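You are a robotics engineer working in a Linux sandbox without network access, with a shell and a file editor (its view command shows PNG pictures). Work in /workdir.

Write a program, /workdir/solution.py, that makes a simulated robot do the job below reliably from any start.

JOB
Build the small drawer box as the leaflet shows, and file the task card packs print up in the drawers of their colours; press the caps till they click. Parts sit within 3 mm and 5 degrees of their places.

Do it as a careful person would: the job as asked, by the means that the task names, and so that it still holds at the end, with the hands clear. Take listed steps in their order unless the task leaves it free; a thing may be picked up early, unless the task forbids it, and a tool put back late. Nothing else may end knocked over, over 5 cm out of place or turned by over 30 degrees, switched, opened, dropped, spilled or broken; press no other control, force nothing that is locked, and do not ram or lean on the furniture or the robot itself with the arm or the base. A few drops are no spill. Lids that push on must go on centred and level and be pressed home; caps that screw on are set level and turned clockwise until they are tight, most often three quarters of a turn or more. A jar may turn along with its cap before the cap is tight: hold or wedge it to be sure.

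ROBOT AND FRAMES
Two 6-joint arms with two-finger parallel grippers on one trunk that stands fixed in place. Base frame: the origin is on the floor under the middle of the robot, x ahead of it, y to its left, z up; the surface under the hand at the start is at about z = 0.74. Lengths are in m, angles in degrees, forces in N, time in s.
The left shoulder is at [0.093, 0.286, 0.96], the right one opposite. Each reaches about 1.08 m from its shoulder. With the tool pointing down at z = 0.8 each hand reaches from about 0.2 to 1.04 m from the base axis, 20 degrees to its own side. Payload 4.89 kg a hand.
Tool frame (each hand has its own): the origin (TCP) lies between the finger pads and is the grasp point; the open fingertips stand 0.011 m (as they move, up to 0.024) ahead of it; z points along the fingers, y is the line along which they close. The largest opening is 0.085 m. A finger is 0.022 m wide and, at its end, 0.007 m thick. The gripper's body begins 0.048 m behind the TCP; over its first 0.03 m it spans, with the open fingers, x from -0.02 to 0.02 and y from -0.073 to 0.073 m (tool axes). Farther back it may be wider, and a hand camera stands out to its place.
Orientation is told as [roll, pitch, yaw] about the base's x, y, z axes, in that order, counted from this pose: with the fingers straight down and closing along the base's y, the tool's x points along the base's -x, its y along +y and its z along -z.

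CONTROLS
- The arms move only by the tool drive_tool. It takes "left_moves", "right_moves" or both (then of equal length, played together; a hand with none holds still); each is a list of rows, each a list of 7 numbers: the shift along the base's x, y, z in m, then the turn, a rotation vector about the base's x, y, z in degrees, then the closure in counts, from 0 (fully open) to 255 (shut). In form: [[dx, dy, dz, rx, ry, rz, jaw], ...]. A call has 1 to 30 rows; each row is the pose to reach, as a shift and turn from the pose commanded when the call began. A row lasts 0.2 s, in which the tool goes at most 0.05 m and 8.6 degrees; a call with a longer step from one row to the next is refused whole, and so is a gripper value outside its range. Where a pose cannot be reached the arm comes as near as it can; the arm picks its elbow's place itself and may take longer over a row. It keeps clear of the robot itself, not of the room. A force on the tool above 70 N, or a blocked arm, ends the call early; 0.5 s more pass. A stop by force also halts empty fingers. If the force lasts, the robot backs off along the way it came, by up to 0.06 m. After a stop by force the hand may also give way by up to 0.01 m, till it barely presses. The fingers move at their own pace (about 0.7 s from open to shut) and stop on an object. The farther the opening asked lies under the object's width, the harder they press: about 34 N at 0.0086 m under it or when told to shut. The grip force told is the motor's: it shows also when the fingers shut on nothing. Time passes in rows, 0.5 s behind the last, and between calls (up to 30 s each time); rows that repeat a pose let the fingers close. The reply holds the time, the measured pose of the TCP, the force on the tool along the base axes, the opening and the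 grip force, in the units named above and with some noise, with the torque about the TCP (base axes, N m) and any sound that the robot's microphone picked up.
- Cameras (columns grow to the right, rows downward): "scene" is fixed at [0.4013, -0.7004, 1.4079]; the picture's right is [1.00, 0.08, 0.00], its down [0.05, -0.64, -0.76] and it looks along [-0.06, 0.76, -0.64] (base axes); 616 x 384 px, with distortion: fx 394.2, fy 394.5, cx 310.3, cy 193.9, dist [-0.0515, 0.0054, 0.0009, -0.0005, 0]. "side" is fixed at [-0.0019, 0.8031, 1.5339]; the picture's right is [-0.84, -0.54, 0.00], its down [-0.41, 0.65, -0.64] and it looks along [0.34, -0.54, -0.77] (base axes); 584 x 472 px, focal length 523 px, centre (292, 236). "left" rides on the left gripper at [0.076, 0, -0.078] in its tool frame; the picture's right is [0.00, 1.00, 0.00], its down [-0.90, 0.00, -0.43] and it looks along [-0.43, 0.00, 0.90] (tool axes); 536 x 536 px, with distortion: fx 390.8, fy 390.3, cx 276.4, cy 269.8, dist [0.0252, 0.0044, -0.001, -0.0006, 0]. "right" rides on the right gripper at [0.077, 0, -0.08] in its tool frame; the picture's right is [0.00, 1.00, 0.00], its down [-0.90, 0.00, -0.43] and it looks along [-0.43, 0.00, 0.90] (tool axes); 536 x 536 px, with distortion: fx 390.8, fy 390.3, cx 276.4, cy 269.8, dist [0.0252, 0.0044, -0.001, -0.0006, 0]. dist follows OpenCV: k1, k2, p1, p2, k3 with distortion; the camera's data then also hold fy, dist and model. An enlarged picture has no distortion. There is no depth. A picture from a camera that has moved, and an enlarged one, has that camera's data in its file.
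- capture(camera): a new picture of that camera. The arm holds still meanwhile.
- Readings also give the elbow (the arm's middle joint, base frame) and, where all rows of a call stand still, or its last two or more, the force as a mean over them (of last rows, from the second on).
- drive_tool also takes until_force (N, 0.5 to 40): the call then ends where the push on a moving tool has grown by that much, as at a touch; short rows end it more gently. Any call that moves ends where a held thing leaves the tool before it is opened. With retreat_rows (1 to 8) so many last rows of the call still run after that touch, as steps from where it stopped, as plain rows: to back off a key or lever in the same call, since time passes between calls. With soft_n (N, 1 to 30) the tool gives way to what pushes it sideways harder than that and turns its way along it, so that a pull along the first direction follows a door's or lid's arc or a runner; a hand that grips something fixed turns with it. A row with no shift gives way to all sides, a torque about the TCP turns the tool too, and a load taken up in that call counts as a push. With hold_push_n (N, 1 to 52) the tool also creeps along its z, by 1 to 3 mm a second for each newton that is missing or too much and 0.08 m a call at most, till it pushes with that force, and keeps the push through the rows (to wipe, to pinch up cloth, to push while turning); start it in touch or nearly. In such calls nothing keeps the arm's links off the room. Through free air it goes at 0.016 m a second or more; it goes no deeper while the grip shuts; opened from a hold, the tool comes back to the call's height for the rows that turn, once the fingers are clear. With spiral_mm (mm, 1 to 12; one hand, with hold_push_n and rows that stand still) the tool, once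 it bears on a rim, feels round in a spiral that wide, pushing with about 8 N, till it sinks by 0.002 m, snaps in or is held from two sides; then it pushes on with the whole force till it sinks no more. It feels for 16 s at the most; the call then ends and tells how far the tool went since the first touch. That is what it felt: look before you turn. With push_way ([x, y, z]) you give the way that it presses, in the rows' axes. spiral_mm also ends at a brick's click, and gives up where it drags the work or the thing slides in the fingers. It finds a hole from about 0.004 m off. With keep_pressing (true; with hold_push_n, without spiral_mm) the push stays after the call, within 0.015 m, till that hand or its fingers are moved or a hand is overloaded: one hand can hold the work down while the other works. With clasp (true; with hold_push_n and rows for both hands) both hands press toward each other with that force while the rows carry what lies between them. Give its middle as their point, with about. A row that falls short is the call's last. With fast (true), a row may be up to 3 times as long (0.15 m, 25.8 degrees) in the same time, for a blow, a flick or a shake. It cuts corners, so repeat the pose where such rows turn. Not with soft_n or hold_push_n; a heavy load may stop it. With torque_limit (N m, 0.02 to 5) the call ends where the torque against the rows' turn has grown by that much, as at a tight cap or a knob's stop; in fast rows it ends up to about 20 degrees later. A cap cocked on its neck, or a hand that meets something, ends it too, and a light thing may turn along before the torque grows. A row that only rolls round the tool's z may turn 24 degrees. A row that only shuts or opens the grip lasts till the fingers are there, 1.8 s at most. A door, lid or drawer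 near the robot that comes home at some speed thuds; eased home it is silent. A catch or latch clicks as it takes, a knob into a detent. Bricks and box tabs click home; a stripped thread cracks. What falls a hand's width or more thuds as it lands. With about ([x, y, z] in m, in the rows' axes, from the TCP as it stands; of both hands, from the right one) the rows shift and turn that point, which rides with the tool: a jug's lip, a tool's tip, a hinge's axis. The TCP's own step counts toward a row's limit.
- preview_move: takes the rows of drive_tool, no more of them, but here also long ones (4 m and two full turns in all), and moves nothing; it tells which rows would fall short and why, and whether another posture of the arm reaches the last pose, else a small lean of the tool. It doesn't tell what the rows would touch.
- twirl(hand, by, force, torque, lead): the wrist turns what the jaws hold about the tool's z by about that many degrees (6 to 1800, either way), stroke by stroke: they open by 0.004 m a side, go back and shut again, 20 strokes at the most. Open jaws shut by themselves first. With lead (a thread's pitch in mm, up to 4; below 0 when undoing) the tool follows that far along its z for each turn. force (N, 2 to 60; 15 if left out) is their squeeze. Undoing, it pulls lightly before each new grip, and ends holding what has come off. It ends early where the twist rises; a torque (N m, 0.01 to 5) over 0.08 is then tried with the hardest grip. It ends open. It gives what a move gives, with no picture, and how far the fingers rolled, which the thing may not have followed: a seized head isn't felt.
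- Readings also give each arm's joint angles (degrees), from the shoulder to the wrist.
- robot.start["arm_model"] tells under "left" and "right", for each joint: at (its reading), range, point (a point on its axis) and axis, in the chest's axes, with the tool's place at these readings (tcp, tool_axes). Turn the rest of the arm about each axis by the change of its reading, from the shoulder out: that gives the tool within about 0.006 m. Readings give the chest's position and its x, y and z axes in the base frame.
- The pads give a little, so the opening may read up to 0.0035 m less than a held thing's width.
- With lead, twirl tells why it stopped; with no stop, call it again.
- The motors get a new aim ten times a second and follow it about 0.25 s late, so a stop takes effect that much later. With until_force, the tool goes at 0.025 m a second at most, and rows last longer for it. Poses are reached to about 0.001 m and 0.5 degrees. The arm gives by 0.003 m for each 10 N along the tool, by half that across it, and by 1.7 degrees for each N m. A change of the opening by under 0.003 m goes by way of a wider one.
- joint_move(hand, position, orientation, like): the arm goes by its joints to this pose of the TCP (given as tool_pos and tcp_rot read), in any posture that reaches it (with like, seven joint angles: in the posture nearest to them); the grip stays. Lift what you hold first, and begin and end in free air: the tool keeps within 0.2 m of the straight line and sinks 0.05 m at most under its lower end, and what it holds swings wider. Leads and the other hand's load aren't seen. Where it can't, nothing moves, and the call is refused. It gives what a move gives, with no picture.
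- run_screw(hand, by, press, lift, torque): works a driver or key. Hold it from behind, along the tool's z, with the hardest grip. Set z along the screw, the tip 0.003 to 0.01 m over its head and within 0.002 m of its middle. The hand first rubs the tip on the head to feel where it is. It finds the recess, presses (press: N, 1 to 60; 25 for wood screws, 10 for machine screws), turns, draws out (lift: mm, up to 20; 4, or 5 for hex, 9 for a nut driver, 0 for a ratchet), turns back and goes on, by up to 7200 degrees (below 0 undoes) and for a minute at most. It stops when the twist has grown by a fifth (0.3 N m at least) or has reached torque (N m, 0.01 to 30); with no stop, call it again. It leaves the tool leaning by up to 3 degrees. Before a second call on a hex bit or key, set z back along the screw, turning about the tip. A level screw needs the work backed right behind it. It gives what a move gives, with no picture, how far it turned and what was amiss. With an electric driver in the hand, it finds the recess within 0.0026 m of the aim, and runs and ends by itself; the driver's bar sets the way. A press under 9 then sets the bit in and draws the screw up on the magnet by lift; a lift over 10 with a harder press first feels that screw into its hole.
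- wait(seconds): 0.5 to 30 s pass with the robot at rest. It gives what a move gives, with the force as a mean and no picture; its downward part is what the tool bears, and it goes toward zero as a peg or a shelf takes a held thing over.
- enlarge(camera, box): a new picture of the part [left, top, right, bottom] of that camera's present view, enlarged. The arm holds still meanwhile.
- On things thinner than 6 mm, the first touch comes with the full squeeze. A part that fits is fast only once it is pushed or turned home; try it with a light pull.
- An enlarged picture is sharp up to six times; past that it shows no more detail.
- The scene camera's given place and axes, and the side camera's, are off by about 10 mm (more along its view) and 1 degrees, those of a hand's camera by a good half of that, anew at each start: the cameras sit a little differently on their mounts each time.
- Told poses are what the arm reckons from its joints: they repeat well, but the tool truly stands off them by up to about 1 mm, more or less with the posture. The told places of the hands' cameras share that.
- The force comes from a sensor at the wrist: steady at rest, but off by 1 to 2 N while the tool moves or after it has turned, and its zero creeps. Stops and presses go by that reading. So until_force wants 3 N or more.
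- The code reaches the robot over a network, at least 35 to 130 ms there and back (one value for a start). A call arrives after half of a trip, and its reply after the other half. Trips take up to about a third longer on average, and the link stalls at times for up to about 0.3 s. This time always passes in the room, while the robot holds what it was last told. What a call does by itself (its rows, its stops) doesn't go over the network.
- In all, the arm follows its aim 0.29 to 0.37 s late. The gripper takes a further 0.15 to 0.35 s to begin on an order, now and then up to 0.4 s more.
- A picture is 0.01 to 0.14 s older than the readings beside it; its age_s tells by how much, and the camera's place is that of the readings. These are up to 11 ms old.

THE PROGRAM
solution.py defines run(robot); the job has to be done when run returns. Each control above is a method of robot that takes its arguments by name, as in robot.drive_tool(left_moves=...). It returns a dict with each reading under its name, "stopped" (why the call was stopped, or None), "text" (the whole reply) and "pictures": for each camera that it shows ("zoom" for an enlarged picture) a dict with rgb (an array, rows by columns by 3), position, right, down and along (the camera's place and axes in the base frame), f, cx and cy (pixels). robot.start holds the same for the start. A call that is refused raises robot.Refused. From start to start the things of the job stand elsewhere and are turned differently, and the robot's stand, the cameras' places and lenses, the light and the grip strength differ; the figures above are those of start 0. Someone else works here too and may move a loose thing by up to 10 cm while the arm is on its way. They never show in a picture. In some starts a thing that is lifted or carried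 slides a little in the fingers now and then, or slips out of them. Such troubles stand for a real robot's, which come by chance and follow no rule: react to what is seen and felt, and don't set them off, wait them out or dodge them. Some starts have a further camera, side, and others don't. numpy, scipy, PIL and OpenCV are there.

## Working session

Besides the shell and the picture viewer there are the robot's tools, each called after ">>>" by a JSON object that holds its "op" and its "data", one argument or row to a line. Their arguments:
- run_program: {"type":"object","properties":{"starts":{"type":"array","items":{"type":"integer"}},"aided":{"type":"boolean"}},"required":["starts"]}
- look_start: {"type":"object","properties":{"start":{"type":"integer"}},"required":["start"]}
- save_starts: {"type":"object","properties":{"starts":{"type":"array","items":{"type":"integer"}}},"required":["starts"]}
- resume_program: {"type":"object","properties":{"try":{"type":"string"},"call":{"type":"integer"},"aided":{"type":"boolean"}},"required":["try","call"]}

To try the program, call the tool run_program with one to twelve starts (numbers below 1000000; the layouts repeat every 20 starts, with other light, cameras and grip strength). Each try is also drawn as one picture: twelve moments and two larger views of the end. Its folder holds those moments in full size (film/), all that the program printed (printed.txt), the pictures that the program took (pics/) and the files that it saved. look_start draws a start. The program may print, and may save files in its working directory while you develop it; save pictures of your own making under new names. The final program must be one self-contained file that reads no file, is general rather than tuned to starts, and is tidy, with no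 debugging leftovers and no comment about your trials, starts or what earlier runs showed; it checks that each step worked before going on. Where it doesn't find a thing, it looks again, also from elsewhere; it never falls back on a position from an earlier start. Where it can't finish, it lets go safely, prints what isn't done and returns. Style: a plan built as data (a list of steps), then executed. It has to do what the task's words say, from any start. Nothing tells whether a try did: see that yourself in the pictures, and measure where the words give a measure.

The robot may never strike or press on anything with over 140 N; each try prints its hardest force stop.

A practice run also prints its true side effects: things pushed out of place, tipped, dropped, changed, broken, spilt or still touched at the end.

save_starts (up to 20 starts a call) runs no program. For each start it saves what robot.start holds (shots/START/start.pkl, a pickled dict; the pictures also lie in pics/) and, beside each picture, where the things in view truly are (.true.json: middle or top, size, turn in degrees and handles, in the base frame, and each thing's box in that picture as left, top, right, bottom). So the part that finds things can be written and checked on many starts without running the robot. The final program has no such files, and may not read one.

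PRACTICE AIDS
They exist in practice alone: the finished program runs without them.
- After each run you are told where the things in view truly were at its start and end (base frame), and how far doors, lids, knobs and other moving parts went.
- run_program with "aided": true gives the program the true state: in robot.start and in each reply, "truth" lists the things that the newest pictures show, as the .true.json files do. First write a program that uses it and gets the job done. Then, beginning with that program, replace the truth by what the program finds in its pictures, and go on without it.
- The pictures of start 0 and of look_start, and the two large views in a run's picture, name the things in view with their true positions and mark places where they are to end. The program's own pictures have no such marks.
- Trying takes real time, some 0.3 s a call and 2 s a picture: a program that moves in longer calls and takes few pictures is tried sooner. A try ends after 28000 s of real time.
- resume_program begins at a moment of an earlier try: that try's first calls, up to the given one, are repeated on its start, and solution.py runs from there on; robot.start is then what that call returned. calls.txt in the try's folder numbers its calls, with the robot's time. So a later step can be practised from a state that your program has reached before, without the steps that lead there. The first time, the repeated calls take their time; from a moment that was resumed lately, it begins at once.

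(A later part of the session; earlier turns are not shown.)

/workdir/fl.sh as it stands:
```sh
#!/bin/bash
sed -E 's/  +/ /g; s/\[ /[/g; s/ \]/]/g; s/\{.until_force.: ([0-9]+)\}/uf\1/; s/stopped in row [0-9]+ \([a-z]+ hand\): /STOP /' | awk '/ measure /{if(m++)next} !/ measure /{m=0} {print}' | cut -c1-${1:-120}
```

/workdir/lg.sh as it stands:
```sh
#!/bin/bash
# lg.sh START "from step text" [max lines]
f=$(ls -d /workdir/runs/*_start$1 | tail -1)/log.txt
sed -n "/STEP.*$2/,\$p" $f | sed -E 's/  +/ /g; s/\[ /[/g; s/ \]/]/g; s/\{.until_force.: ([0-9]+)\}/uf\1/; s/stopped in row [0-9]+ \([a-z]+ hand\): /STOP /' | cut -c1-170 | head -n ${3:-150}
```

View /workdir/v/a.jpg

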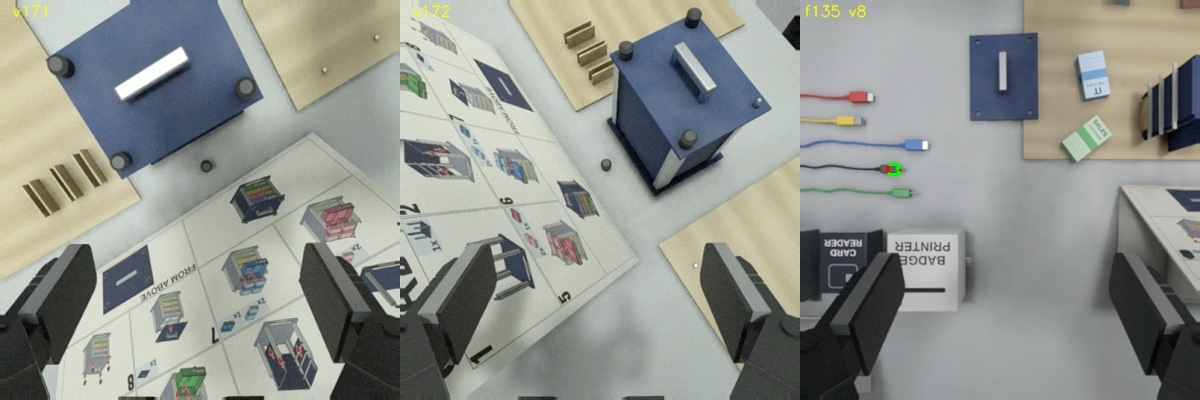

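```bash
cd /workdir && grep "TRACE" runs/039_start20/log.txt | sed -n 3,4p; F='route\|rise\|refine\|feel_in\|release\|TRACE \|free the\|find what\|PREVIEW\|put_back\|aim\|approach\|stays'; ./lg.sh 32 "slide in the left" 900 | ./fl.sh 125 | grep -v "$F" | sed 's/the force on the tool.*//; s/Setback.*//; s/; the commanded.*//' | sed -n '1,/SEAT/p' | head -75
```

```text
  TRACE 4 v[52, 53, 54, 55] side panel
  TRACED side panel True at [507.2  71.6 769.9] tilt 90 truth [([0.507, 0.072, 0.77], 90)]
STEP slide in the left side panel t=644 cpu=92 call=317
 fit279 close_look side v[85] s=0.90 n=371 d=[0.5 0.4 0.9 0. -0. -0.] at [485.3 -119.9 745.5]
 #327 take r [485.2 -121.8 872.8] F[-0.3 -0.2 0.3] g6.9 
 #328 lift r [484.4 -122.2 902.7] F[-0.3 -0.2 -0.7] g6.9 
 FAIL slide in the left side panel : 
 fit283 loose side v[87, 88, 89, 90] s=0.54 n=822 d=[-0.1 0.1 4.5 0.2 -1.1 -0.5] at [474.4 -44. 771.6]
 fit284 loose side v[87, 88, 89, 90] s=0.46 n=806 d=[4.7 2.7 -2.4 1.1 -0.7 0.1] at [477.2 -52.2 764.7]
 fit285 loose side v[87, 88, 89, 90] s=0.54 n=825 d=[0. -0. 0.1 -0. -0. 0.] at [474.5 -44. 771.6]
 fit288 loose side v[87, 88, 89, 90] s=0.79 n=1171 d=[-0.6 -0. -14.1 0. -0.3 -0.7] at [474.6 -44.9 739.]
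 fit289 loose side v[87, 88, 89, 90] s=0.48 n=835 d=[4.6 1. 0.4 -0. -0.4 -0.1] at [475.6 -52.2 753.6]
 fit290 loose side v[87, 88, 89, 90] s=0.54 n=824 d=[-0.1 0. -9.4 0.2 -1.1 -0.6] at [474.5 -44. 771.7]
 fit291 loose side v[87, 88, 89, 90] s=0.45 n=795 d=[4.6 1.2 -3.7 0.2 -0.9 0.3] at [475.7 -52. 777.4]
 fit292 loose side v[87, 88, 89, 90] s=0.78 n=1160 d=[-0.6 0.1 1.9 0.1 -0.3 -0.6] at [474.5 -44.9 739.]
 fit293 loose side v[87, 88, 89, 90] s=0.46 n=655 d=[6.5 -3.2 1.8 0.9 -2.4 0.2] at [471.4 -54.3 739.]
 fit294 loose side v[87, 88, 89, 90] s=0.45 n=689 d=[0.6 0.1 3.2 0.2 -0.9 0.3] at [474.3 -43.1 800.2]
 fit295 loose side v[87, 88, 89, 90] s=0.37 n=572 d=[4.9 1. 0.9 -0.1 -1.5 0.3] at [475.5 -52.1 798.]
 fit296 loose side v[87, 88, 89, 90] s=0.78 n=1158 d=[0. 0. -0. 0. -0. 0.] at [474.6 -44.9 739.]
 agree 1.00
 fit301 loose side v[87, 88, 89, 90] s=0.54 n=834 d=[-0. 0. -0. 0. -0. 0.] at [474.4 -44. 771.6]
 fit302 loose side v[87, 88, 89, 90] s=0.46 n=807 d=[4.7 1.7 -6.6 0.7 -1.8 0.6] at [476.2 -52.2 765.]
 fit303 loose side v[87, 88, 89, 90] s=0.54 n=826 d=[-0. -0. 0. 0. 0. -0.] at [474.4 -44. 771.7]
 fit306 loose side v[87, 88, 89, 90] s=0.55 n=821 d=[-0.6 -0.4 -2.2 -0.4 0.9 -0.1] at [474.9 -44.5 755.4]
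 fit307 loose side v[87, 88, 89, 90] s=0.49 n=848 d=[4.9 -0.2 -3.7 -0.7 -1.6 0.4] at [474.2 -52.2 753.9]
 fit308 loose side v[87, 88, 89, 90] s=0.47 n=719 d=[0.5 0.1 2.1 0.1 0.1 -0.] at [474.4 -43.7 787.8]
 fit309 loose side v[87, 88, 89, 90] s=0.45 n=791 d=[4.5 1.3 -8.1 0.4 -2.1 0.7] at [475.8 -52. 777.5]
 fit310 loose side v[87, 88, 89, 90] s=0.78 n=1159 d=[-1.2 -0.1 -2.7 -0.1 0.9 -0.2] at [474.5 -44.9 739.]
 fit311 loose side v[87, 88, 89, 90] s=0.44 n=626 d=[7. 4.3 -2.6 2.1 -3.4 0.8] at [478.7 -54.1 739.]
 fit312 loose side v[87, 88, 89, 90] s=0.44 n=685 d=[1.2 0.2 -1.4 0. 0.3 0.8] at [474.3 -43.1 800.2]
 fit313 loose side v[87, 88, 89, 90] s=0.37 n=568 d=[4.3 1. -3.5 0.1 -2.6 0.8] at [475.5 -52.1 798.]
 fit314 loose side v[87, 88, 89, 90] s=0.78 n=1156 d=[-0. -0. -0. -0. 0. -0.] at [474.5 -44.9 739.]
 agree 1.00
 fit319 loose side v[87, 88, 89, 90] s=0.79 n=1169 d=[0. 0.5 -14.4 0.3 -0.4 -0.2] at [474.6 -44.9 739.]
 fit320 loose side v[87, 88, 89, 90] s=0.48 n=833 d=[4. 0.7 0.1 -0.3 -0.3 0.3] at [475.6 -52.2 753.6]
 fit321 loose side v[87, 88, 89, 90] s=0.78 n=1158 d=[0. 0.1 -0. 0. 0. 0.] at [474.5 -44.9 739.]
 agree 1.00
 TRACED side panel True at [474.4 -48.8 803.5] tilt 0 truth [([0.474, -0.048, 0.804], 0)]
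STEP slide in the left side panel t=715 cpu=110 call=346
 fit324 close_look side v[91] s=0.93 n=362 d=[0.9 0.3 0.8 -0.1 -0.3 0.2] at [474.3 -43.9 739.7]
 #355 take r [467.1 -46.5 866.7] F[-0.2 -0.4 -0.2] g6.9 
 #356 lift r [467.1 -46.7 896.5] F[0. -0.1 -1.1] g6.9 
 FAIL slide in the left side panel : 
 TRACED side panel True at [470.8 -105.1 765.4] tilt 65 truth [([0.47, -0.105, 0.767], 66)]
STEP slide in the left side panel t=789 cpu=114 call=377
 fit328 close_look side v[97] s=0.81 n=220 d=[1.3 0.1 0.8 -0.2 -0.4 0.1] at [470.3 -45.1 743.6]
 #388 take r [470.4 -156.6 803.1] F[0. -0.1 0.1] g77.3 
 RESCUE side panel tilt 65 -> 0 tool 35 -> 30 gap 77
 #389 lift r [470.4 -156.1 832.9] F[0. -0.2 -1.] g77.3 
 FAIL slide in the left side panel : 
 TRACED side panel True at [456.1 -153.1 768.4] tilt 90 truth [([0.455, -0.152, 0.769], 90)]
STEP slide in the left side panel t=835 cpu=119 call=406
 fit332 close_look side v[103] s=0.86 n=218 d=[-0.3 1. -0.5 0.1 0.6 1.1] at [452.5 -88.1 771.6]
 #415 take r [450.1 -179.2 780.6] F[0.1 -0.3 0.] g77.3 
 RESCUE side panel tilt 89 -> 0 tool 49 -> 45 gap 77
 #416 lift r [450.1 -179.2 811.] F[0.1 0.1 -0.6] g77.3 
 fit334 measure side v[105] s=0.90 n=173 d=[0.1 0.2 0. 0.1 -0.1 -0.7] at [406. -135.2 785.8]
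 #422 lay_down r [414. -130.1 867.5] F[-3.2 -0.3 2.1] g77.3 
 #423 lay_down r [414.3 -131.3 837.2] F[-0.4 0.5 3.8] g77.3 uf5 
 fit341 close_look side v[106] s=0.16 n=44 d=[0.2 -2.3 -0.4 -1.3 1.3 0.1] at [407.4 -136.7 745.6]
 FAIL slide in the left side panel : 
 TRACED side panel True at [339. -145.8 764.1] tilt 86 truth [([0.339, -0.145, 0.765], 86)]
STEP slide in the left side panel t=905 cpu=128 call=439
 fit344 close_look side v[111] s=0.90 n=156 d=[-1.2 1.6 -0.6 0.4 1.6 0.7] at [397.7 -117.5 762.5]
 #451 take l [286.8 -163. 782.6] F[-0.7 0.1 -0.3] g77.3 
 RESCUE side panel tilt 85 -> 0 tool 28 -> 60 gap 77
 #452 lift l [286.7 -162.8 812.3] F[-0.8 -0.5 -1.4] g77.3 
 fit346 measure side v[113] s=0.88 n=134 d=[-0.4 0.1 -0.7 0. -0.4 -0.] at [403.9 -134.2 785.5]
 #458 lay_down l [397.2 -126.3 897.2] F[-1.9 -2.5 0.6] g77.3 
 #459 lay_down l [397.5 -126. 866.9] F[0.6 1. 1.3] g77.3 uf5 
 FAIL slide in the left side panel : 
 TRACED side panel True at [442.3 -203.4 764.9] tilt 86 truth [([0.442, -0.203, 0.766], 86)]
STEP slide in the left side panel t=991 cpu=134 call=478
 fit355 close_look side v[119] s=0.86 n=234 d=[0.6 -0. -0.6 -0.1 0.6 0.6] at [408.4 -147.6 765.2]
 #487 take r [467.9 -255.6 782.6] F[-0.3 0.1 0.2] g77.3 
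 RESCUE side panel tilt 86 -> 0 tool 43 -> 45 gap 77
 #488 lift r [467.7 -255.7 812.9] F[-0.1 -0.1 -1.4] g77.3 
```

```bash
cd /workdir && S=400 python3 sf.py 039_start20 v52 v53 v54 v55; ./lg.sh 20 "slide in the left" 20 | ./fl.sh 125 | sed -n 9,13p; grep -n "frame\|FAIL" runs/039_start32/log.txt | head -12 | ./fl.sh 140
```

```text
 #198 lift r [484.5 -101.6 903.6] F[0.2 -0.5 -0.6] g6.6 
 #200 route r [419.3 230. 1053.6] F[0.1 -0.9 0.4] g0.0 STOP the held thing left the tool; the commanded pose is now th {'hear
 FAIL slide in the left side panel : Setback('something slipped out of the right hand') ['fit_panel:1765', 'travel:1228', 'ro
STEP free the hands t=461 cpu=54 call=200
 #201 release r [419.6 230.2 1053.1] F[0. -1. 0.5] g14.0 
21: FAIL find the parts : Setback('a frame is not to be seen') ['survey:1725']
40: FAIL find the parts : Setback('a frame is not to be seen') ['survey:1725']
58: FAIL find the parts : Setback('a frame is not to be seen') ['survey:1725']
76: fit7 spot id frame s=0.78 n=3230 d=[-0.7 0.4 -3.7 0.1 -0.1 -1.] at [471.5 66. 739.3] tilt 0
80: fit9 spot id frame s=0.93 n=2003 d=[-0.1 -0.2 -0.3 -0.1 0.1 0.1] at [471.5 66.2 739.] tilt 0
120:STEP stand the frame with its front to the robot t=426 cpu=82 call=219
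144: fit246 close_look frame v[69] s=0.88 n=697 d=[0.6 -0.8 -1. -0.1 -0.2 -0.] at [470.8 66.9 739.]
148: fit247 stays frame v[70] s=0.84 n=453 d=[-0. 0.2 -1.3 -0.1 -0.1 0.1] at [470.9 66.7 738.7]
152: fit248 measure frame v[71] s=0.82 n=409 d=[1.9 -18. -6.5 -9. -0.8 -0.1] at [434. 65.4 773.6]
```

View /workdir/v/a.jpg

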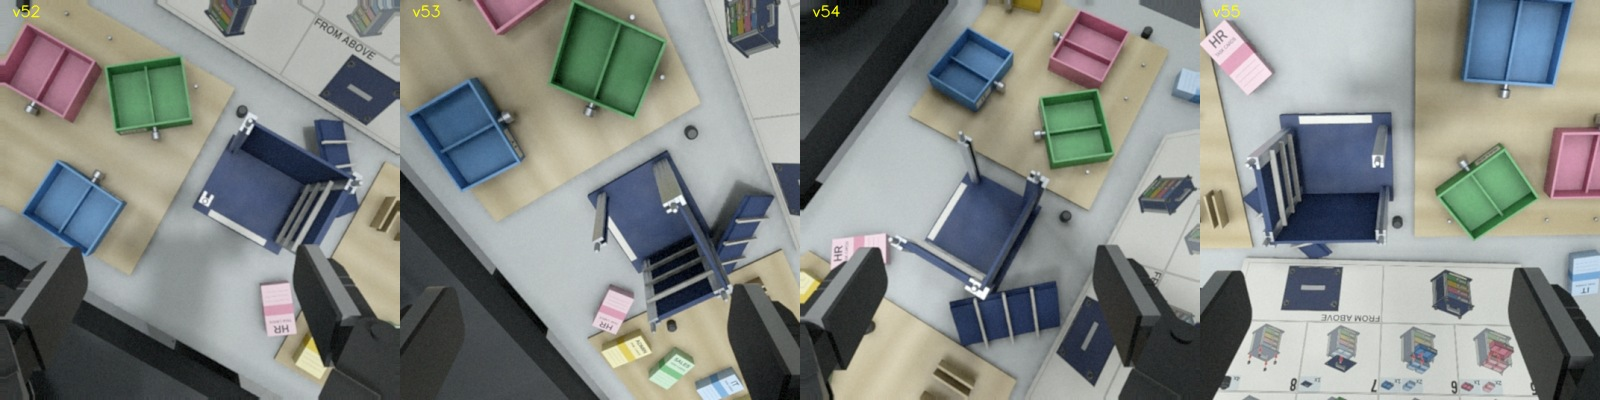

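```bash
cd /workdir; wc src/*.py; cat src/a_core.py
```

```text
   257   1328  10734 src/a_core.py
   320   1953  16294 src/b_vision.py
   219   1698  11901 src/c_parts.py
   246   1721  13644 src/d_find.py
   424   2556  22199 src/e_bench.py
   575   3137  26618 src/f_job.py
  2041  12393 101390 total
"""Builds the card drawer box and files the task card packs in it.

Lengths are in mm and angles in degrees; poses are 4 x 4 matrices in the base frame.
"""
import itertools
from collections import Counter
from dataclasses import dataclass, field
from functools import cached_property, lru_cache

import cv2
import numpy as np
from scipy.optimize import least_squares
from scipy.spatial.transform import Rotation

# ---------------------------------------------------------------- poses


def shift(x=0.0, y=0.0, z=0.0):
    pose = np.eye(4)
    pose[:3, 3] = x, y, z
    return pose


def turn(x=0.0, y=0.0, z=0.0):
    pose = np.eye(4)
    pose[:3, :3] = cv2.Rodrigues(np.radians([x, y, z]))[0]
    return pose


def inverse(pose):
    return np.linalg.inv(pose)


def apply(pose, points):
    return np.asarray(points, float) @ pose[:3, :3].T + pose[:3, 3]


def unit(vectors):
    return vectors / np.maximum(np.linalg.norm(vectors, axis=-1, keepdims=True), 1e-9)


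def wrap(angle, period=360.0):
    return (angle + period / 2) % period - period / 2


def rotation_of(pose):
    return Rotation.from_matrix(pose[:3, :3]).as_rotvec(degrees=True)


def yaw_of(pose):
    return np.degrees(np.arctan2(pose[1, 0] - pose[0, 1], pose[0, 0] + pose[1, 1]))


def tilt_of(pose):
    return np.degrees(np.arccos(np.clip(pose[2, 2], -1, 1)))


def level(x, y, z, yaw=0.0):
    return shift(x, y, z) @ turn(z=yaw)


def raised(pose, height):
    return shift(z=height) @ pose


def backed(tool, way):
    """The tool drawn back upward, within the plane of its pads."""
    return tool @ shift(*way * unit(tool[2, :3] * [1, 0, 1]))


def distance(a, b):
    return np.linalg.norm(a[:3, 3] - b[:3, 3])


def angle(a, b):
    return np.linalg.norm(rotation_of(a @ inverse(b)))


def between(a, b, step, swing):
    """Poses on the straight way from a to b, at most step and swing apart."""
    move, spin = b[:3, 3] - a[:3, 3], rotation_of(inverse(a) @ b)
    count = int(max(np.linalg.norm(move) / step, np.linalg.norm(spin) / swing)) + 1
    return [shift(*move * k / count) @ a @ turn(*spin * k / count) for k in range(1, count + 1)]


def through(stations, step, swing):
    """Poses on straight ways from station to station, with a pause at each."""
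    return [pose for a, b in zip(stations, stations[1:]) for pose in (*between(a, b, step, swing), b)]


# ---------------------------------------------------------------- hands

DOWN = turn(y=180)
FULL_GAP = 85.3
CAMERA_LEAN = 25.5
CAMERA_MOUNT = shift(77, 0, -80) @ turn(y=-CAMERA_LEAN) @ turn(z=90)


class Setback(Exception):
    """A step did not work out; it may be tried again."""


def tool_pose(x, y, z, yaw=0.0, lean=0.0):
    """The tool pointing down; a positive lean takes the wrist away from the camera's side."""
    return shift(x, y, z) @ turn(z=yaw) @ turn(y=lean) @ DOWN


def fingertip(gap):
    """How far the fingertips stand ahead of the tool's origin at this opening."""
    return np.sqrt(57.5 ** 2 - (gap / 2 - 5.7) ** 2) - 33.1


def skin(solid, spacing):
    """Points all over a solid's faces."""
    spans = [np.linspace(a, b, int(np.ceil((b - a) / spacing)) + 1) for a, b in solid.T]
    points = np.array(list(itertools.product(*spans)))
    return points[((points == solid[0]) | (points == solid[1])).any(axis=1)]


@lru_cache(maxsize=None)
def gripper_points(gap):
    """Points on the fingers, the gripper's body and the camera, in the tool's frame."""
    y, z = gap / 2, fingertip(gap)
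    finger = np.vstack([skin(box(11, (y, y + 7.5), (z, z - 38)), 6), skin(box(8, (y, y + 15), (z - 20, z - 45)), 9),
                        skin(box(14, (y, y + 30), (z - 45, z - 62)), 12), skin(box(20, (0, 64 + gap / 9), (z - 64, -90)), 14)])
    body = [box(45, 45, (-85, -200)), box((-52, 0), 20, (-65, -105)), box((60, 105), 22, (-70, -115))]
    return np.vstack([finger, finger * [1, -1, 1], *(skin(solid, 18) for solid in body)])


class Hand:
    """One arm with its gripper and camera."""

    def __init__(self, robot, name):
        self.robot, self.name = robot, name
        self.side = 1 if name == "left" else -1
        self.base = np.array([60.0, 420.0 * self.side])
        self.rest = tool_pose(290, 850 * self.side, 1080, 40 * self.side)
        self.mount = CAMERA_MOUNT
        self.white = np.ones(3)
        self.lens = robot.start["pictures"][name]
        self.jaw, self.load, self.source, self.clicks = 0, None, None, 0
        self.read(robot.start)

    def read(self, reply):
        self.pose = shift(*np.multiply(reply[self.name + "_tool_pos"], 1000))
        spin = Rotation.from_euler("xyz", reply[self.name + "_tcp_rot"], degrees=True)
        self.pose[:3, :3] = spin.as_matrix() @ DOWN[:3, :3]
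        self.gap = reply[self.name + "_finger_gap"] * 1000
        self.force = np.array(reply[self.name + "_wrist_force"])
        self.stopped, self.text = reply["stopped"], reply["text"]
        heard = str(reply.get("heard"))
        self.clicks += heard.count("snap") - heard.count("pop")

    def rows(self, poses):
        rows, spin = [], np.zeros(3)
        for pose in poses:
            short = rotation_of(pose @ inverse(self.pose))
            spin = min(short, short - 360 * unit(short), key=lambda way: np.linalg.norm(way - spin))
            rows.append([*(pose[:3, 3] - self.pose[:3, 3]) / 1000, *spin, self.jaw])
        return {self.name + "_moves": np.round(rows, 6).tolist()}

    def drive(self, poses, **options):
        """Plays one row for each pose, till they are done or the robot stops."""
        poses = list(poses)
        while poses:
            count = next((k for k, pose in enumerate(poses[:30]) if angle(pose, self.pose) > 170), 30)
            lead_in = between(self.pose, poses[0], 49.5, 8.5)[:-1]
            if lead_in:
                poses = lead_in + poses
                continue
            self.read(self.robot.drive_tool(**self.rows(poses[:count]), **options))
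            last, poses = poses[:count][-1], poses[count:]
            if f"{self.name} hand out of reach" in self.text and (distance(last, self.pose) > 8 or angle(last, self.pose) > 3):
                raise Setback(f"the {self.name} hand fell short")
            if self.stopped and "left the tool" in self.stopped:
                raise Setback(f"something slipped out of the {self.name} hand")
            if self.stopped and not options:
                raise Setback(f"the {self.name} hand was {self.stopped}")
            if self.stopped:
                return

    def move(self, pose, step=45.0, rest=2, **options):
        self.drive(between(self.pose, pose, step, 8) + [pose] * rest, **options)

    def set_gap(self, gap):
        """Sets the opening that the next rows ask for."""
        self.jaw = round(float(np.interp(gap, [0, 18.4, 42.3, 65.2, FULL_GAP], [255, 200, 130, 60, 0])))

    def grip(self, gap):
        self.set_gap(gap)
        self.drive([self.pose])

    def joints(self, pose):
        """Points along the wrist and the near end of the forearm."""
        heading = np.radians(self.heading(pose))
        across, wrist = np.array([-np.sin(heading), np.cos(heading), 0]), apply(pose, [0, 0, -240])
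        knuckle = wrist - 100 * unit(np.cross(pose[:3, 2], across))
        return np.array([wrist, knuckle, *(knuckle + across * self.side * out for out in (65, 130))])

    def body(self, pose, gap):
        """Points on the gripper and the wrist with the tool in this pose."""
        housings = self.joints(pose)[:, None] + 65 * unit(skin(box(1, 1, 1), 1))
        return np.vstack([apply(pose, gripper_points(round(gap))), *housings])

    def heading(self, pose):
        """The tool's yaw at which the wrist joint is in the middle of its range."""
        x, y = apply(pose, [0, 0, -240])[:2] - self.base
        return np.degrees(np.arctan2(y, x) + self.side * np.arcsin(min(1.0, 133 / np.hypot(x, y))))

    def wrist(self, pose):
        return wrap(yaw_of(pose @ DOWN) - self.heading(pose))

    def reaches(self, pose):
        wrist = apply(pose, [0, 0, -240])
        return (np.interp(wrist[2], [1010, 1190], [285, 210]) < np.linalg.norm(wrist[:2] - self.base)
                and np.linalg.norm(wrist[:2] - [130, -410 * self.side]) > 240
                and np.linalg.norm(wrist - [*self.base, 960]) < 855 and abs(self.wrist(pose)) < 168)

    def swing(self, a, b):
        """Poses from a to b that turn the way the wrist allows and keep off the arm's own base.

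        A held thing turns about its own middle.
        """
        pivot = shift(*apply(self.load.offset, self.load.kind.middle)) if self.load else np.eye(4)
        yaws = [self.heading(pose) + self.wrist(pose) for pose in (a, b)]
        leans = [rotation_of(turn(z=-yaw) @ pose @ DOWN) for yaw, pose in zip(yaws, (a, b))]
        start, end = (a @ pivot)[:3, 3], (b @ pivot)[:3, 3]
        nearest = min(290, *(np.linalg.norm(apply(pose, [0, 0, -240])[:2] - self.base) for pose in (a, b)))
        count = int(max(distance(a, b) / 42, (abs(yaws[1] - yaws[0]) + np.linalg.norm(leans[1] - leans[0])) / 8.3)) + 1
        poses = [a]
        for share in np.arange(1, count + 1) / count:
            yaw, lean = yaws[0] + share * (yaws[1] - yaws[0]), leans[0] + share * (leans[1] - leans[0])
            pose = level(*start + share * (end - start), yaw) @ turn(*lean) @ DOWN @ inverse(pivot)
            out = apply(pose, [0, 0, -240])[:2] - self.base
            poses += between(poses[-1], shift(*out * max(0, nearest / np.linalg.norm(out) - 1)) @ pose, 49, 8.4)
        return poses[1:]

    def follows(self, poses):
        """Whether the arm can go through these poses from where it is."""
        try:
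            return "fall short" not in self.robot.preview_move(**self.rows(poses[::-(len(poses) // 30 + 1)][::-1]))["text"]
        except self.robot.Refused:
            return True

    def look(self, points=None):
        """A picture from where the hand is, enlarged round these points if there are any."""
        if points is not None:
            local = apply(inverse(self.pose @ self.mount), points)
            pixels = local[:, :2] / np.maximum(local[:, 2:], 1) * self.lens["f"] + [self.lens["cx"], self.lens["cy"]]
            size = len(self.lens["rgb"])
            low, high = pixels.min(axis=0).clip(0, size), pixels.max(axis=0).clip(0, size)
            width = int(max(*(high - low), size / 5))
            if width < 0.85 * size:
                left, top = ((low + high - width) / 2).clip(0, size - width).astype(int).tolist()
                reply = self.robot.enlarge(camera=self.name, box=[left, top, left + width, top + width])
                return View(self, reply["pictures"]["zoom"])
        return View(self, self.robot.capture(camera=self.name)["pictures"][self.name])
```

```bash
cd /workdir; cat src/e_bench.py
```

```text
# ---------------------------------------------------------------- the bench

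# Where each camera stands to see the whole table: x, y to its own side, z, yaw and lean.
SURVEY = ((370, 410, 1210, 0, 25), (620, 420, 1220, 0, 25), (500, 300, 1180, -60, 10), (640, 190, 1230, 0, 28),
          (400, 160, 1200, 0, 25), (360, 170, 1200, 0, -8), (400, 50, 1200, 0, -5))
HOVER, SAFE = 65.0, 1040.0


@dataclass(eq=False)
class Thing:
    """A part or a fixture; its offset counts from what carries it, else from the base.

    bound holds the carrier and the seat that it was last brought to.
    """
    kind: Kind
    colour: str = None
    offset: np.ndarray = None
    carrier: object = None
    lost: bool = True
    bound: tuple = None

    @property
    def name(self):
        return f"{self.colour} {self.kind.name}" if self.colour else self.kind.name

    @property
    def pose(self):
        return self.carrier.pose @ self.offset if self.carrier else self.offset

    def put(self, pose, carrier=None):
        self.offset, self.carrier, self.lost = inverse(carrier.pose) @ pose if carrier else pose, carrier, False

    def bed(self):
        if self.kind not in (SIDE, BACK):
            self.put(bedded(self.kind, self.pose), self.carrier)

    def rides_on(self, other):
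        return self is other or self.carrier is other or isinstance(self.carrier, Thing) and self.carrier.rides_on(other)

    def hull(self, margin=0.0):
        return apply(self.pose, corners(self.kind.bounds + [[-margin], [margin]]))

    def holds(self, other):
        """Whether the other thing reaches into this one."""
        points = apply(inverse(self.pose) @ other.pose, skin(other.kind.bounds, 8))
        return ((points > self.kind.bounds[0] + 2) & (points < self.kind.bounds[1] - 2)).all(axis=1).any()

    def distances(self, points):
        solids = self.kind.bounds[None] if self.kind in (DRAWER, CAP, RACK) else self.kind.shape.solids
        return clearances(solids, apply(inverse(self.pose), points))


def lies_at(thing, pose, slack=2.6, swing=4.5):
    error = inverse(pose) @ thing.pose
    twist = 0 if thing.kind is CAP else wrap(yaw_of(error), thing.kind.period)
    return (np.linalg.norm(apply(error, thing.kind.middle) - thing.kind.middle) < slack
            and np.hypot(tilt_of(error), twist) < swing)


def fixture(name, solid, pose):
    return Thing(Kind(name, Shape([solid], []), []), offset=pose, lost=False)


def find_leaflet(spots, views):
    """The leaflet on its stand: the widest steep plane that these spots lie in."""
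    spots = spots[(np.abs(spots[:, 2] - TABLE - 180) < 145) & (np.abs(spots[:, 1] - 80) < 450)]
    sparse = spots[np.unique(np.round(spots / 20), axis=0, return_index=True)[1]]
    best = []
    for a, b, c in np.random.default_rng(0).choice(sparse, (3000, 3)) if len(sparse) else []:
        normal = unit(np.cross(b - a, c - a))
        near = sparse[np.abs((sparse - a) @ normal) < 4]
        if 0.3 < abs(normal[2]) < 0.7 and len(near) > len(best):
            best = near
    if len(best) < 10:
        raise Setback("the leaflet is not to be seen")
    normal = np.linalg.svd(best - best.mean(axis=0), full_matrices=False)[2][2]
    normal *= np.sign(normal[2])
    across = unit(np.cross([0, 0, 1], normal))
    pose = shift(*best.mean(axis=0))
    pose[:3, :3] = np.c_[across, np.cross(normal, across), normal]
    pose = pose @ shift(y=(TABLE - pose[2, 3]) / pose[2, 1])
    # The navy plan view in the bottom row tells where the sheet lies within its plane.
    offsets = np.arange(-180, 181, 4)
    points = np.array([apply(pose @ shift(x), LEAFLET_PLAN_VIEW) for x in offsets])
    navy = sum(sample(np.float32(tinted(view, "navy") * view.open_area), view.project(points)) for view in views)
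    return Thing(LEAFLET, offset=pose @ shift(offsets[navy.mean(axis=1).argmax()]), lost=False)


def find_boards(views, middle):
    """The wooden boards that lie on the table round this point."""
    wood = np.uint8(chart(views, "wood", None, TABLE + BOARD) > 0.5)
    wood = cv2.morphologyEx(wood, cv2.MORPH_OPEN, np.ones((5, 5), np.uint8))
    count, labels = cv2.connectedComponents(cv2.dilate(wood, np.ones((5, 5), np.uint8)))
    boards = []
    for label in range(1, count):
        cells = np.argwhere((labels == label) & (wood > 0))[:, ::-1] * CELL + CHART_CORNER
        centre, size, yaw = cv2.minAreaRect(np.float32(cells))
        if len(cells) > 1500 and max(size) < 500 and np.linalg.norm(centre - middle) < 500:
            boards.append(fixture("board", box(size[0] / 2 + 1, size[1] / 2 + 1, (0, BOARD - 1)), level(*centre, TABLE, yaw)))
    return boards


class Bench:
    """The two hands, and what is known of the things on the table."""

    def __init__(self, robot):
        self.hands = [Hand(robot, "left"), Hand(robot, "right")]
        self.frame, self.plate, self.back = Thing(FRAME), Thing(PLATE), Thing(BACK)
        self.sides, self.caps = [Thing(SIDE) for _ in SIDES], [Thing(CAP) for _ in PINS]
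        self.drawers = {colour: Thing(DRAWER, colour) for colour in COLOURS}
        self.packs = {colour: [Thing(PACK, colour) for _ in SIDES] for colour in COLOURS}
        self.parts = [self.plate, self.frame, self.back, *self.sides, *self.drawers.values(),
                      *itertools.chain(*self.packs.values()), *self.caps]
        self.boards, self.racks, self.leaflet, self.site, self.area = [], [], None, None, None
        self.tried = Counter()

    # -- room

    def around(self, *ignored):
        """Everything whose place is known, without these and what they carry."""
        return [thing for thing in (*self.parts, *self.boards, *self.racks, self.leaflet)
                if thing and thing.offset is not None and not any(thing.rides_on(other) for other in ignored if other)]

    def riders(self, carrier):
        return [thing for thing in self.parts if thing.carrier is carrier]

    def known(self):
        return [thing for thing in self.around(*self.boards, *self.racks) if not thing.lost]

    def screens(self, thing):
        """What may hide this thing from a camera."""
        return [(other.kind.shape, other.pose) for other in self.known() if other is not thing]

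    def gaps(self, points, *ignored):
        """How near these points come to each thing, where that is under 50 mm."""
        gaps = [50.0]
        for thing in self.around(*ignored):
            hull = thing.hull(50)
            near = points[((points > hull.min(axis=0)) & (points < hull.max(axis=0))).all(axis=1)]
            if len(near):
                gaps.append(thing.distances(near).min())
        return np.array(gaps)

    def path(self, hand, start, goal):
        """Poses that go up, over everything in the way and down to the goal; a load stays as low as it can."""
        def clearance(a, b):
            poses = between(raised(a, -a[2, 3]), raised(b, -b[2, 3]), 25, 9)
            points = np.vstack([part for pose in poses for part in (hand.body(pose, gap)[::2], apply(pose, load))])
            lowest = max(floor, TABLE + 25 - points[:, 2].min())
            return next((z for z in np.arange(lowest, 1200, 15) if self.gaps(points + [0, 0, z], hand).min() > margin), 1200)

        ends = start[2, 3], goal[2, 3]
        gap, margin, floor = (hand.gap, 22, min(ends)) if hand.load else (FULL_GAP, 30, max(ends))
        load = apply(hand.load.offset, skin(hand.load.kind.bounds, 12)) if hand.load else np.zeros((1, 3))
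        way = [start, *hand.swing(start, raised(goal, ends[0] - ends[1]))]
        heights = np.array([ends[0], *map(clearance, way, way[1:]), ends[1]])
        heights = np.minimum(np.maximum.accumulate(heights), np.maximum.accumulate(heights[::-1])[::-1])
        poses = [start]
        for pose, z in zip([*way[1:], goal], heights[1:]):
            if abs(z - poses[-1][2, 3]) > 0.1:
                corner = raised(poses[-1], z - poses[-1][2, 3])
                poses += [poses[-1], *between(poses[-1], corner, 45, 8), corner]
            poses.append(raised(pose, z - pose[2, 3]))
        return [*poses[1:], goal]

    def route(self, hand, goal):
        """Takes the hand to the goal, if need be by way of open air on its own side; gives whether it can."""
        poses = self.path(hand, hand.pose, goal)
        if not hand.follows(poses):
            via = tool_pose(450, 220 * hand.side, SAFE)
            poses = self.path(hand, hand.pose, via) + self.path(hand, via, goal)
            if not hand.follows(poses):
                return False
        hand.drive(poses)
        return True

    def make_way(self, hand):
        for other in sorted(self.hands, key=lambda other: other.pose[2, 3]):
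            if other is not hand and distance(other.pose, other.rest) > 30:
                self.route(other, other.rest)

    def travel(self, hand, goal):
        self.make_way(hand)
        if not self.route(hand, goal):
            raise Setback(f"the {hand.name} hand finds no way")

    def hover(self, hand, tool):
        """The tool drawn back upward till its fingers have room to open fully."""
        poses = [backed(tool, way) for way in np.arange(HOVER, 200, 15)]
        return next((pose for pose in poses if all(self.gaps(hand.body(pose, gap)).min() > 8 for gap in (8, 45, FULL_GAP))), poses[0])

    def rise(self, hand):
        hand.move(self.hover(hand, hand.pose), step=25, rest=0)
        hand.grip(FULL_GAP)

    # -- looking

    def peer(self, hand, pose):
        """Takes the open hand to a place to look from, if it can go there."""
        if self.gaps(hand.body(pose, FULL_GAP)).min() < 35:
            return False
        self.make_way(hand)
        hand.set_gap(FULL_GAP)
        return self.route(hand, pose)

    def look_at(self, thing, count=2, margin=15.0, hand=None):
        """Pictures of the thing and this much round it, from directions that differ."""
        middle, screens = apply(thing.pose, thing.kind.middle), self.screens(thing)
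        marks = apply(thing.pose, skin(thing.kind.bounds, 30))
        options = []
        for arm, yaw, lean, far in itertools.product([hand] if hand else self.hands, range(0, 360, 30), (0, 12, 26, 40), (0, 70)):
            pose = tool_pose(*middle, yaw, lean) @ shift(*-arm.mount[:3, 3])
            back = (pose @ arm.mount)[:3, :3] @ [0, 0.12, -1]
            pose = shift(*back * (max(1.7 * (thing.kind.radius + margin) + 70, (SAFE - pose[2, 3]) / back[2]) + far)) @ pose
            if arm.reaches(pose) and abs(arm.wrist(pose)) < 125:
                eye = (pose @ arm.mount)[:3, 3]
                hidden = np.mean(np.any([shape.hides(place, eye, marks) for shape, place in screens] or [[0]], axis=0))
                cost = 10 * hidden + far / 90 + np.linalg.norm(middle[:2] - arm.base) / 150
                options.append((cost, arm, pose, unit(eye - middle)))
        views, ways = [], []
        while options and len(views) < count:
            options.sort(key=lambda o: o[0] + angle(o[1].pose, o[2]) / 90 + sum(
                12 * max(0, 0.6 - np.linalg.norm(o[3] - way)) + 3 * (o[1] is not view.hand) for way, view in zip(ways, views)))
            _, arm, pose, way = options.pop(0)
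            if self.peer(arm, pose):
                views.append(arm.look(thing.hull(margin)))
                ways.append(way)
        return views

    def confirm(self, thing, views, method=settle):
        """Whether the views show the thing about where it is thought to be; if so, its place is put right."""
        found = method(thing.kind, thing.pose, views, self.screens(thing))
        good = convincing(thing, found, views, self.screens(thing))
        if good:
            thing.put(found.pose, thing.carrier)
        return good

    def taken(self, kind, pose):
        """Whether a known thing is where a part in this pose would be."""
        points = apply(pose, [kind.middle, [0, 0, 5]])
        return any(other.distances(points).min() < 3 or np.linalg.norm(points[0] - apply(other.pose, other.kind.middle)) < 14
                   for other in self.known() if other.kind is kind or other.kind is not DRAWER)

    def spot(self, things, views):
        """Looks for lost things of one sort in these views, and once more at each doubtful place."""
        def remoteness(pose):
            return min([distance(pose, other.pose) for other in self.parts if not other.lost], default=0) / 1500

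        kind, colour = things[0].kind, things[0].colour
        candidates = [(likeness - remoteness(pose), pose) for likeness, pose in search(kind, colour, views)]
        candidates = sorted((entry for entry in candidates if entry[0] > 0.3 and not self.taken(kind, entry[1])), key=lambda entry: -entry[0])
        fits = [(likeness, identify(kind, pose, views, self.screens(None))) for likeness, pose in candidates[:2 * len(things) + 1]]
        for likeness, found in sorted(fits, key=lambda entry: -entry[0] - entry[1].support):
            thing = next((thing for thing in things if thing.lost), None)
            if thing and likeness + found.support > 0.9 and not self.taken(kind, found.pose):
                candidate = Thing(kind, colour, found.pose)
                if likeness < (0.72 if kind is CAP else 0.55) or found.support < 0.7 or tilt_of(found.pose) > 45:
                    nearer = self.look_at(candidate)
                    found = identify(kind, found.pose, nearer, self.screens(None))
                    if not convincing(candidate, found, nearer, self.screens(None)):
                        continue
                thing.put(found.pose)
        return not any(thing.lost for thing in things)

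    def overview(self, hand):
        """Pictures of this hand's half of the table, each time from slightly other places."""
        aside = 25 * wrap(self.tried[hand], 3)
        self.tried[hand] += 1
        poses = [tool_pose(x + aside, y * hand.side + 40 + aside, z, yaw * hand.side, lean) for x, y, z, yaw, lean in SURVEY]
        return [hand.look() for pose in poses if self.peer(hand, pose @ shift(*-CAMERA_MOUNT[:3, 3]))]

    def trace(self, thing, views):
        """Looks in these views for a thing that may have come to lie in any way."""
        kind, screens = thing.kind, self.screens(thing)
        alike = [apply(other.pose, corners(solid)) for other in self.known() for solid in other.kind.shape.solids
                 if not other.rides_on(thing) and (other.colour == thing.colour or other is self.leaflet)]
        fits = []
        for pose in locate(kind, thing.colour, views, screens, alike, thing.pose):
            found = refine(kind, pose, views, screens)
            if not self.taken(kind, found.pose) and convincing(thing, found, views, screens):
                fits.append(found)
                if found.support > 0.8:
                    break
        if fits:
            thing.put(max(fits, key=lambda found: found.count * (found.support - 0.5)).pose)
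        return bool(fits)

    def find_again(self, thing):
        """Finds a thing that is not where it was: in its seat, round that place or anywhere on the table."""
        place = Thing(thing.kind, offset=level(*thing.pose[:2, 3], TABLE))
        if thing.bound:
            seated = Thing(thing.kind, thing.colour, thing.bound[1], thing.bound[0])
            if distance(seated.pose, raised(place.pose, seated.pose[2, 3] - TABLE)) < 60:
                for carrier in dict.fromkeys((self.frame, seated.carrier)):
                    if self.confirm(carrier, self.look_at(carrier), sweep):
                        carrier.bed()
                found = close_look(thing.kind, seated.pose, self.look_at(seated, 3), self.screens(thing))
                if found.support > 0.75:
                    thing.put(found.pose, seated.carrier)
                    return
        thing.put(thing.pose)
        thing.lost = True
        views = self.look_at(place, 4, max(30, 170 - thing.kind.radius))
        if self.riders(thing) and self.confirm(thing, views, sweep) or thing is not self.frame and self.trace(thing, views):
            return
        if not self.spot([thing], views) and not self.spot([thing], [view for hand in self.hands for view in self.overview(hand)]):
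            raise Setback(f"the {thing.name} is not to be seen")

    # -- handling

    def ways(self, thing, start, goals, holds):
        """Each hand, grip and goal by which the thing can go on from this pose; those with the most room come first."""
        def crowding(hand, pose, grip, *gaps):
            tool = pose @ grip.pose
            leaving = np.vstack([hand.body(backed(tool, way), gaps[0])[way % 3::3] for way in (12, 25, 41)])
            points = np.vstack([leaving, *(hand.body(tool, gap) for gap in gaps)])
            if points[:, 2].min() < TABLE - 0.5 or thing.kind is SIDE and thing.distances(leaving).min() < 0.5:
                return np.inf
            room = self.gaps(points, thing)
            return np.inf if room.min() < 0.5 else np.sum((12 - room).clip(0) ** 2) / 10 + max(0, tilt_of(tool @ DOWN) - 35) / 5

        def suits(hand, tool):
            return tilt_of(tool @ DOWN) < 68 and hand.reaches(tool) and hand.reaches(raised(tool, HOVER))

        options = []
        for grip, hand in itertools.product(holds, self.hands):
            tool = start @ grip.pose
            if suits(hand, tool) and any(tilt_of(goal @ grip.pose @ DOWN) < 68 for goal in goals):
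                cost = grip.cost + 2 * self.tried[thing, grip] ** 2 + crowding(hand, start, grip, grip.opening, grip.width)
                cost += abs(hand.wrist(tool)) / 120 + np.linalg.norm(tool[:2, 3] - hand.base) / 100
                options += [[cost + abs(hand.wrist(goal @ grip.pose)) / 60, False, hand, grip, goal]
                            for goal in goals if cost < np.inf and suits(hand, goal @ grip.pose)]
        offered = Counter()
        while options:
            options.sort(key=lambda option: option[0])
            cost, complete, hand, grip, goal = options.pop(0)
            if not complete and offered[hand, grip] < 3:
                options.append([cost + crowding(hand, goal, grip, min(grip.width + 8, FULL_GAP)), True, hand, grip, goal])
            elif cost < np.inf and offered[hand, grip] < 3:
                offered[hand, grip] += 1
                yield hand, grip, goal

    def manages(self, hand, first, second):
        self.make_way(hand)
        return hand.follows(hand.swing(hand.pose, first)[::-3][::-1] + hand.swing(first, second)[::-3][::-1])

    def choose(self, thing, goals, holds):
        """The best hand, grip and goal that the arm can manage, if there are such."""
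        return next(((hand, grip, goal) for hand, grip, goal in itertools.islice(self.ways(thing, thing.pose, goals, holds), 40)
                     if self.manages(hand, thing.pose @ grip.pose, goal @ grip.pose)), None)

    def approach(self, thing, hand, grip):
        """Brings the open fingers round the thing; gives whether it is still there between them."""
        hand.set_gap(FULL_GAP)
        self.travel(hand, self.hover(hand, thing.pose @ grip.pose))
        thought = thing.pose
        if not self.confirm(thing, [hand.look(thing.hull(12))], close_look):
            return False
        if not lies_at(thing, thought, 15, 15):
            raise Setback(f"the {thing.name} lies otherwise than it seemed")
        thing.bed()
        tool = thing.pose @ grip.pose
        hand.grip(grip.opening)
        hand.move(backed(tool, min(thing.hull()[:, 2].max() + 35 - tool[2, 3], HOVER)), rest=0)
        hand.move(tool, step=10, until_force=8)
        if distance(hand.pose, tool) < 2.5 and self.stays(thing, hand.look()):
            return True
        self.rise(hand)
        return False

    def stays(self, thing, view, slack=3.5):
        found = fit(thing.kind.shape, thing.pose, [view], (2, 2, 1, 1, 1, 2), self.screens(thing))
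        return found.evidence > -20 and distance(found.pose, thing.pose) < slack

    def take(self, thing, goals, holds):
        """Grips the thing so that it can go to one of the goals; gives the hand and that goal, if there are such."""
        thing.bed()
        choice = self.choose(thing, goals, holds)
        if not choice:
            return None
        hand, grip, goal = choice
        self.tried[thing, grip] += 1
        if not self.approach(thing, hand, grip):
            self.lose(thing, "is not where it was seen")
        hand.grip(0)
        if abs(hand.gap - grip.width + 1) > 3.5:
            hand.grip(grip.opening)
            self.rise(hand)
            self.lose(thing, "is not between the fingers")
        seen = apply(inverse(hand.pose), (thing.pose @ grip.pose)[:3, 3])
        thing.put(hand.pose @ shift(seen[0]) @ inverse(grip.pose), hand)
        hand.load, hand.source = thing, hand.pose
        return hand, goal

    def lose(self, thing, why):
        thing.lost = True
        raise Setback(f"the {thing.name} {why}")

    def check_load(self, hand, *views):
        """Measures how the held thing sits in the fingers, also where it has slid down or aside between them."""
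        def measure(slide):
            return fit(thing.kind.shape, thing.pose @ pads @ slide @ inverse(pads), views, (2, 0.4, 2, 0.7, 3, 0.7),
                       self.screens(thing), axes=pads @ inverse(slide))

        def likeliest(slides):
            return max(map(measure, slides), key=lambda found: min(found.support, found.count / 30)
                       - distance(found.pose @ pads, thing.pose @ pads) / 400 - angle(found.pose, thing.pose) / 150)

        thing = hand.load
        pads = inverse(thing.offset) @ shift(z=15)
        sags = [shift(*hand.pose[2, :3] * [-way, 0, -way]) for way in range(0, 19, 3)]
        found = likeliest(sags)
        if found.support < 0.8:
            found = likeliest(sag @ shift(x) @ turn(y=tip) for sag in sags[::2] for x in range(-12, 13, 6) for tip in range(-20, 21, 10))
        if found.support < 0.6:
            raise Setback(f"the {thing.name} does not sit in the fingers as it should")
        thing.put(found.pose, hand)

    def release(self, hand, carrier=None, wider=14.0):
        thing, hand.load = hand.load, None
        thing.put(thing.pose, carrier)
        hand.grip(min(hand.gap + wider, FULL_GAP))
```

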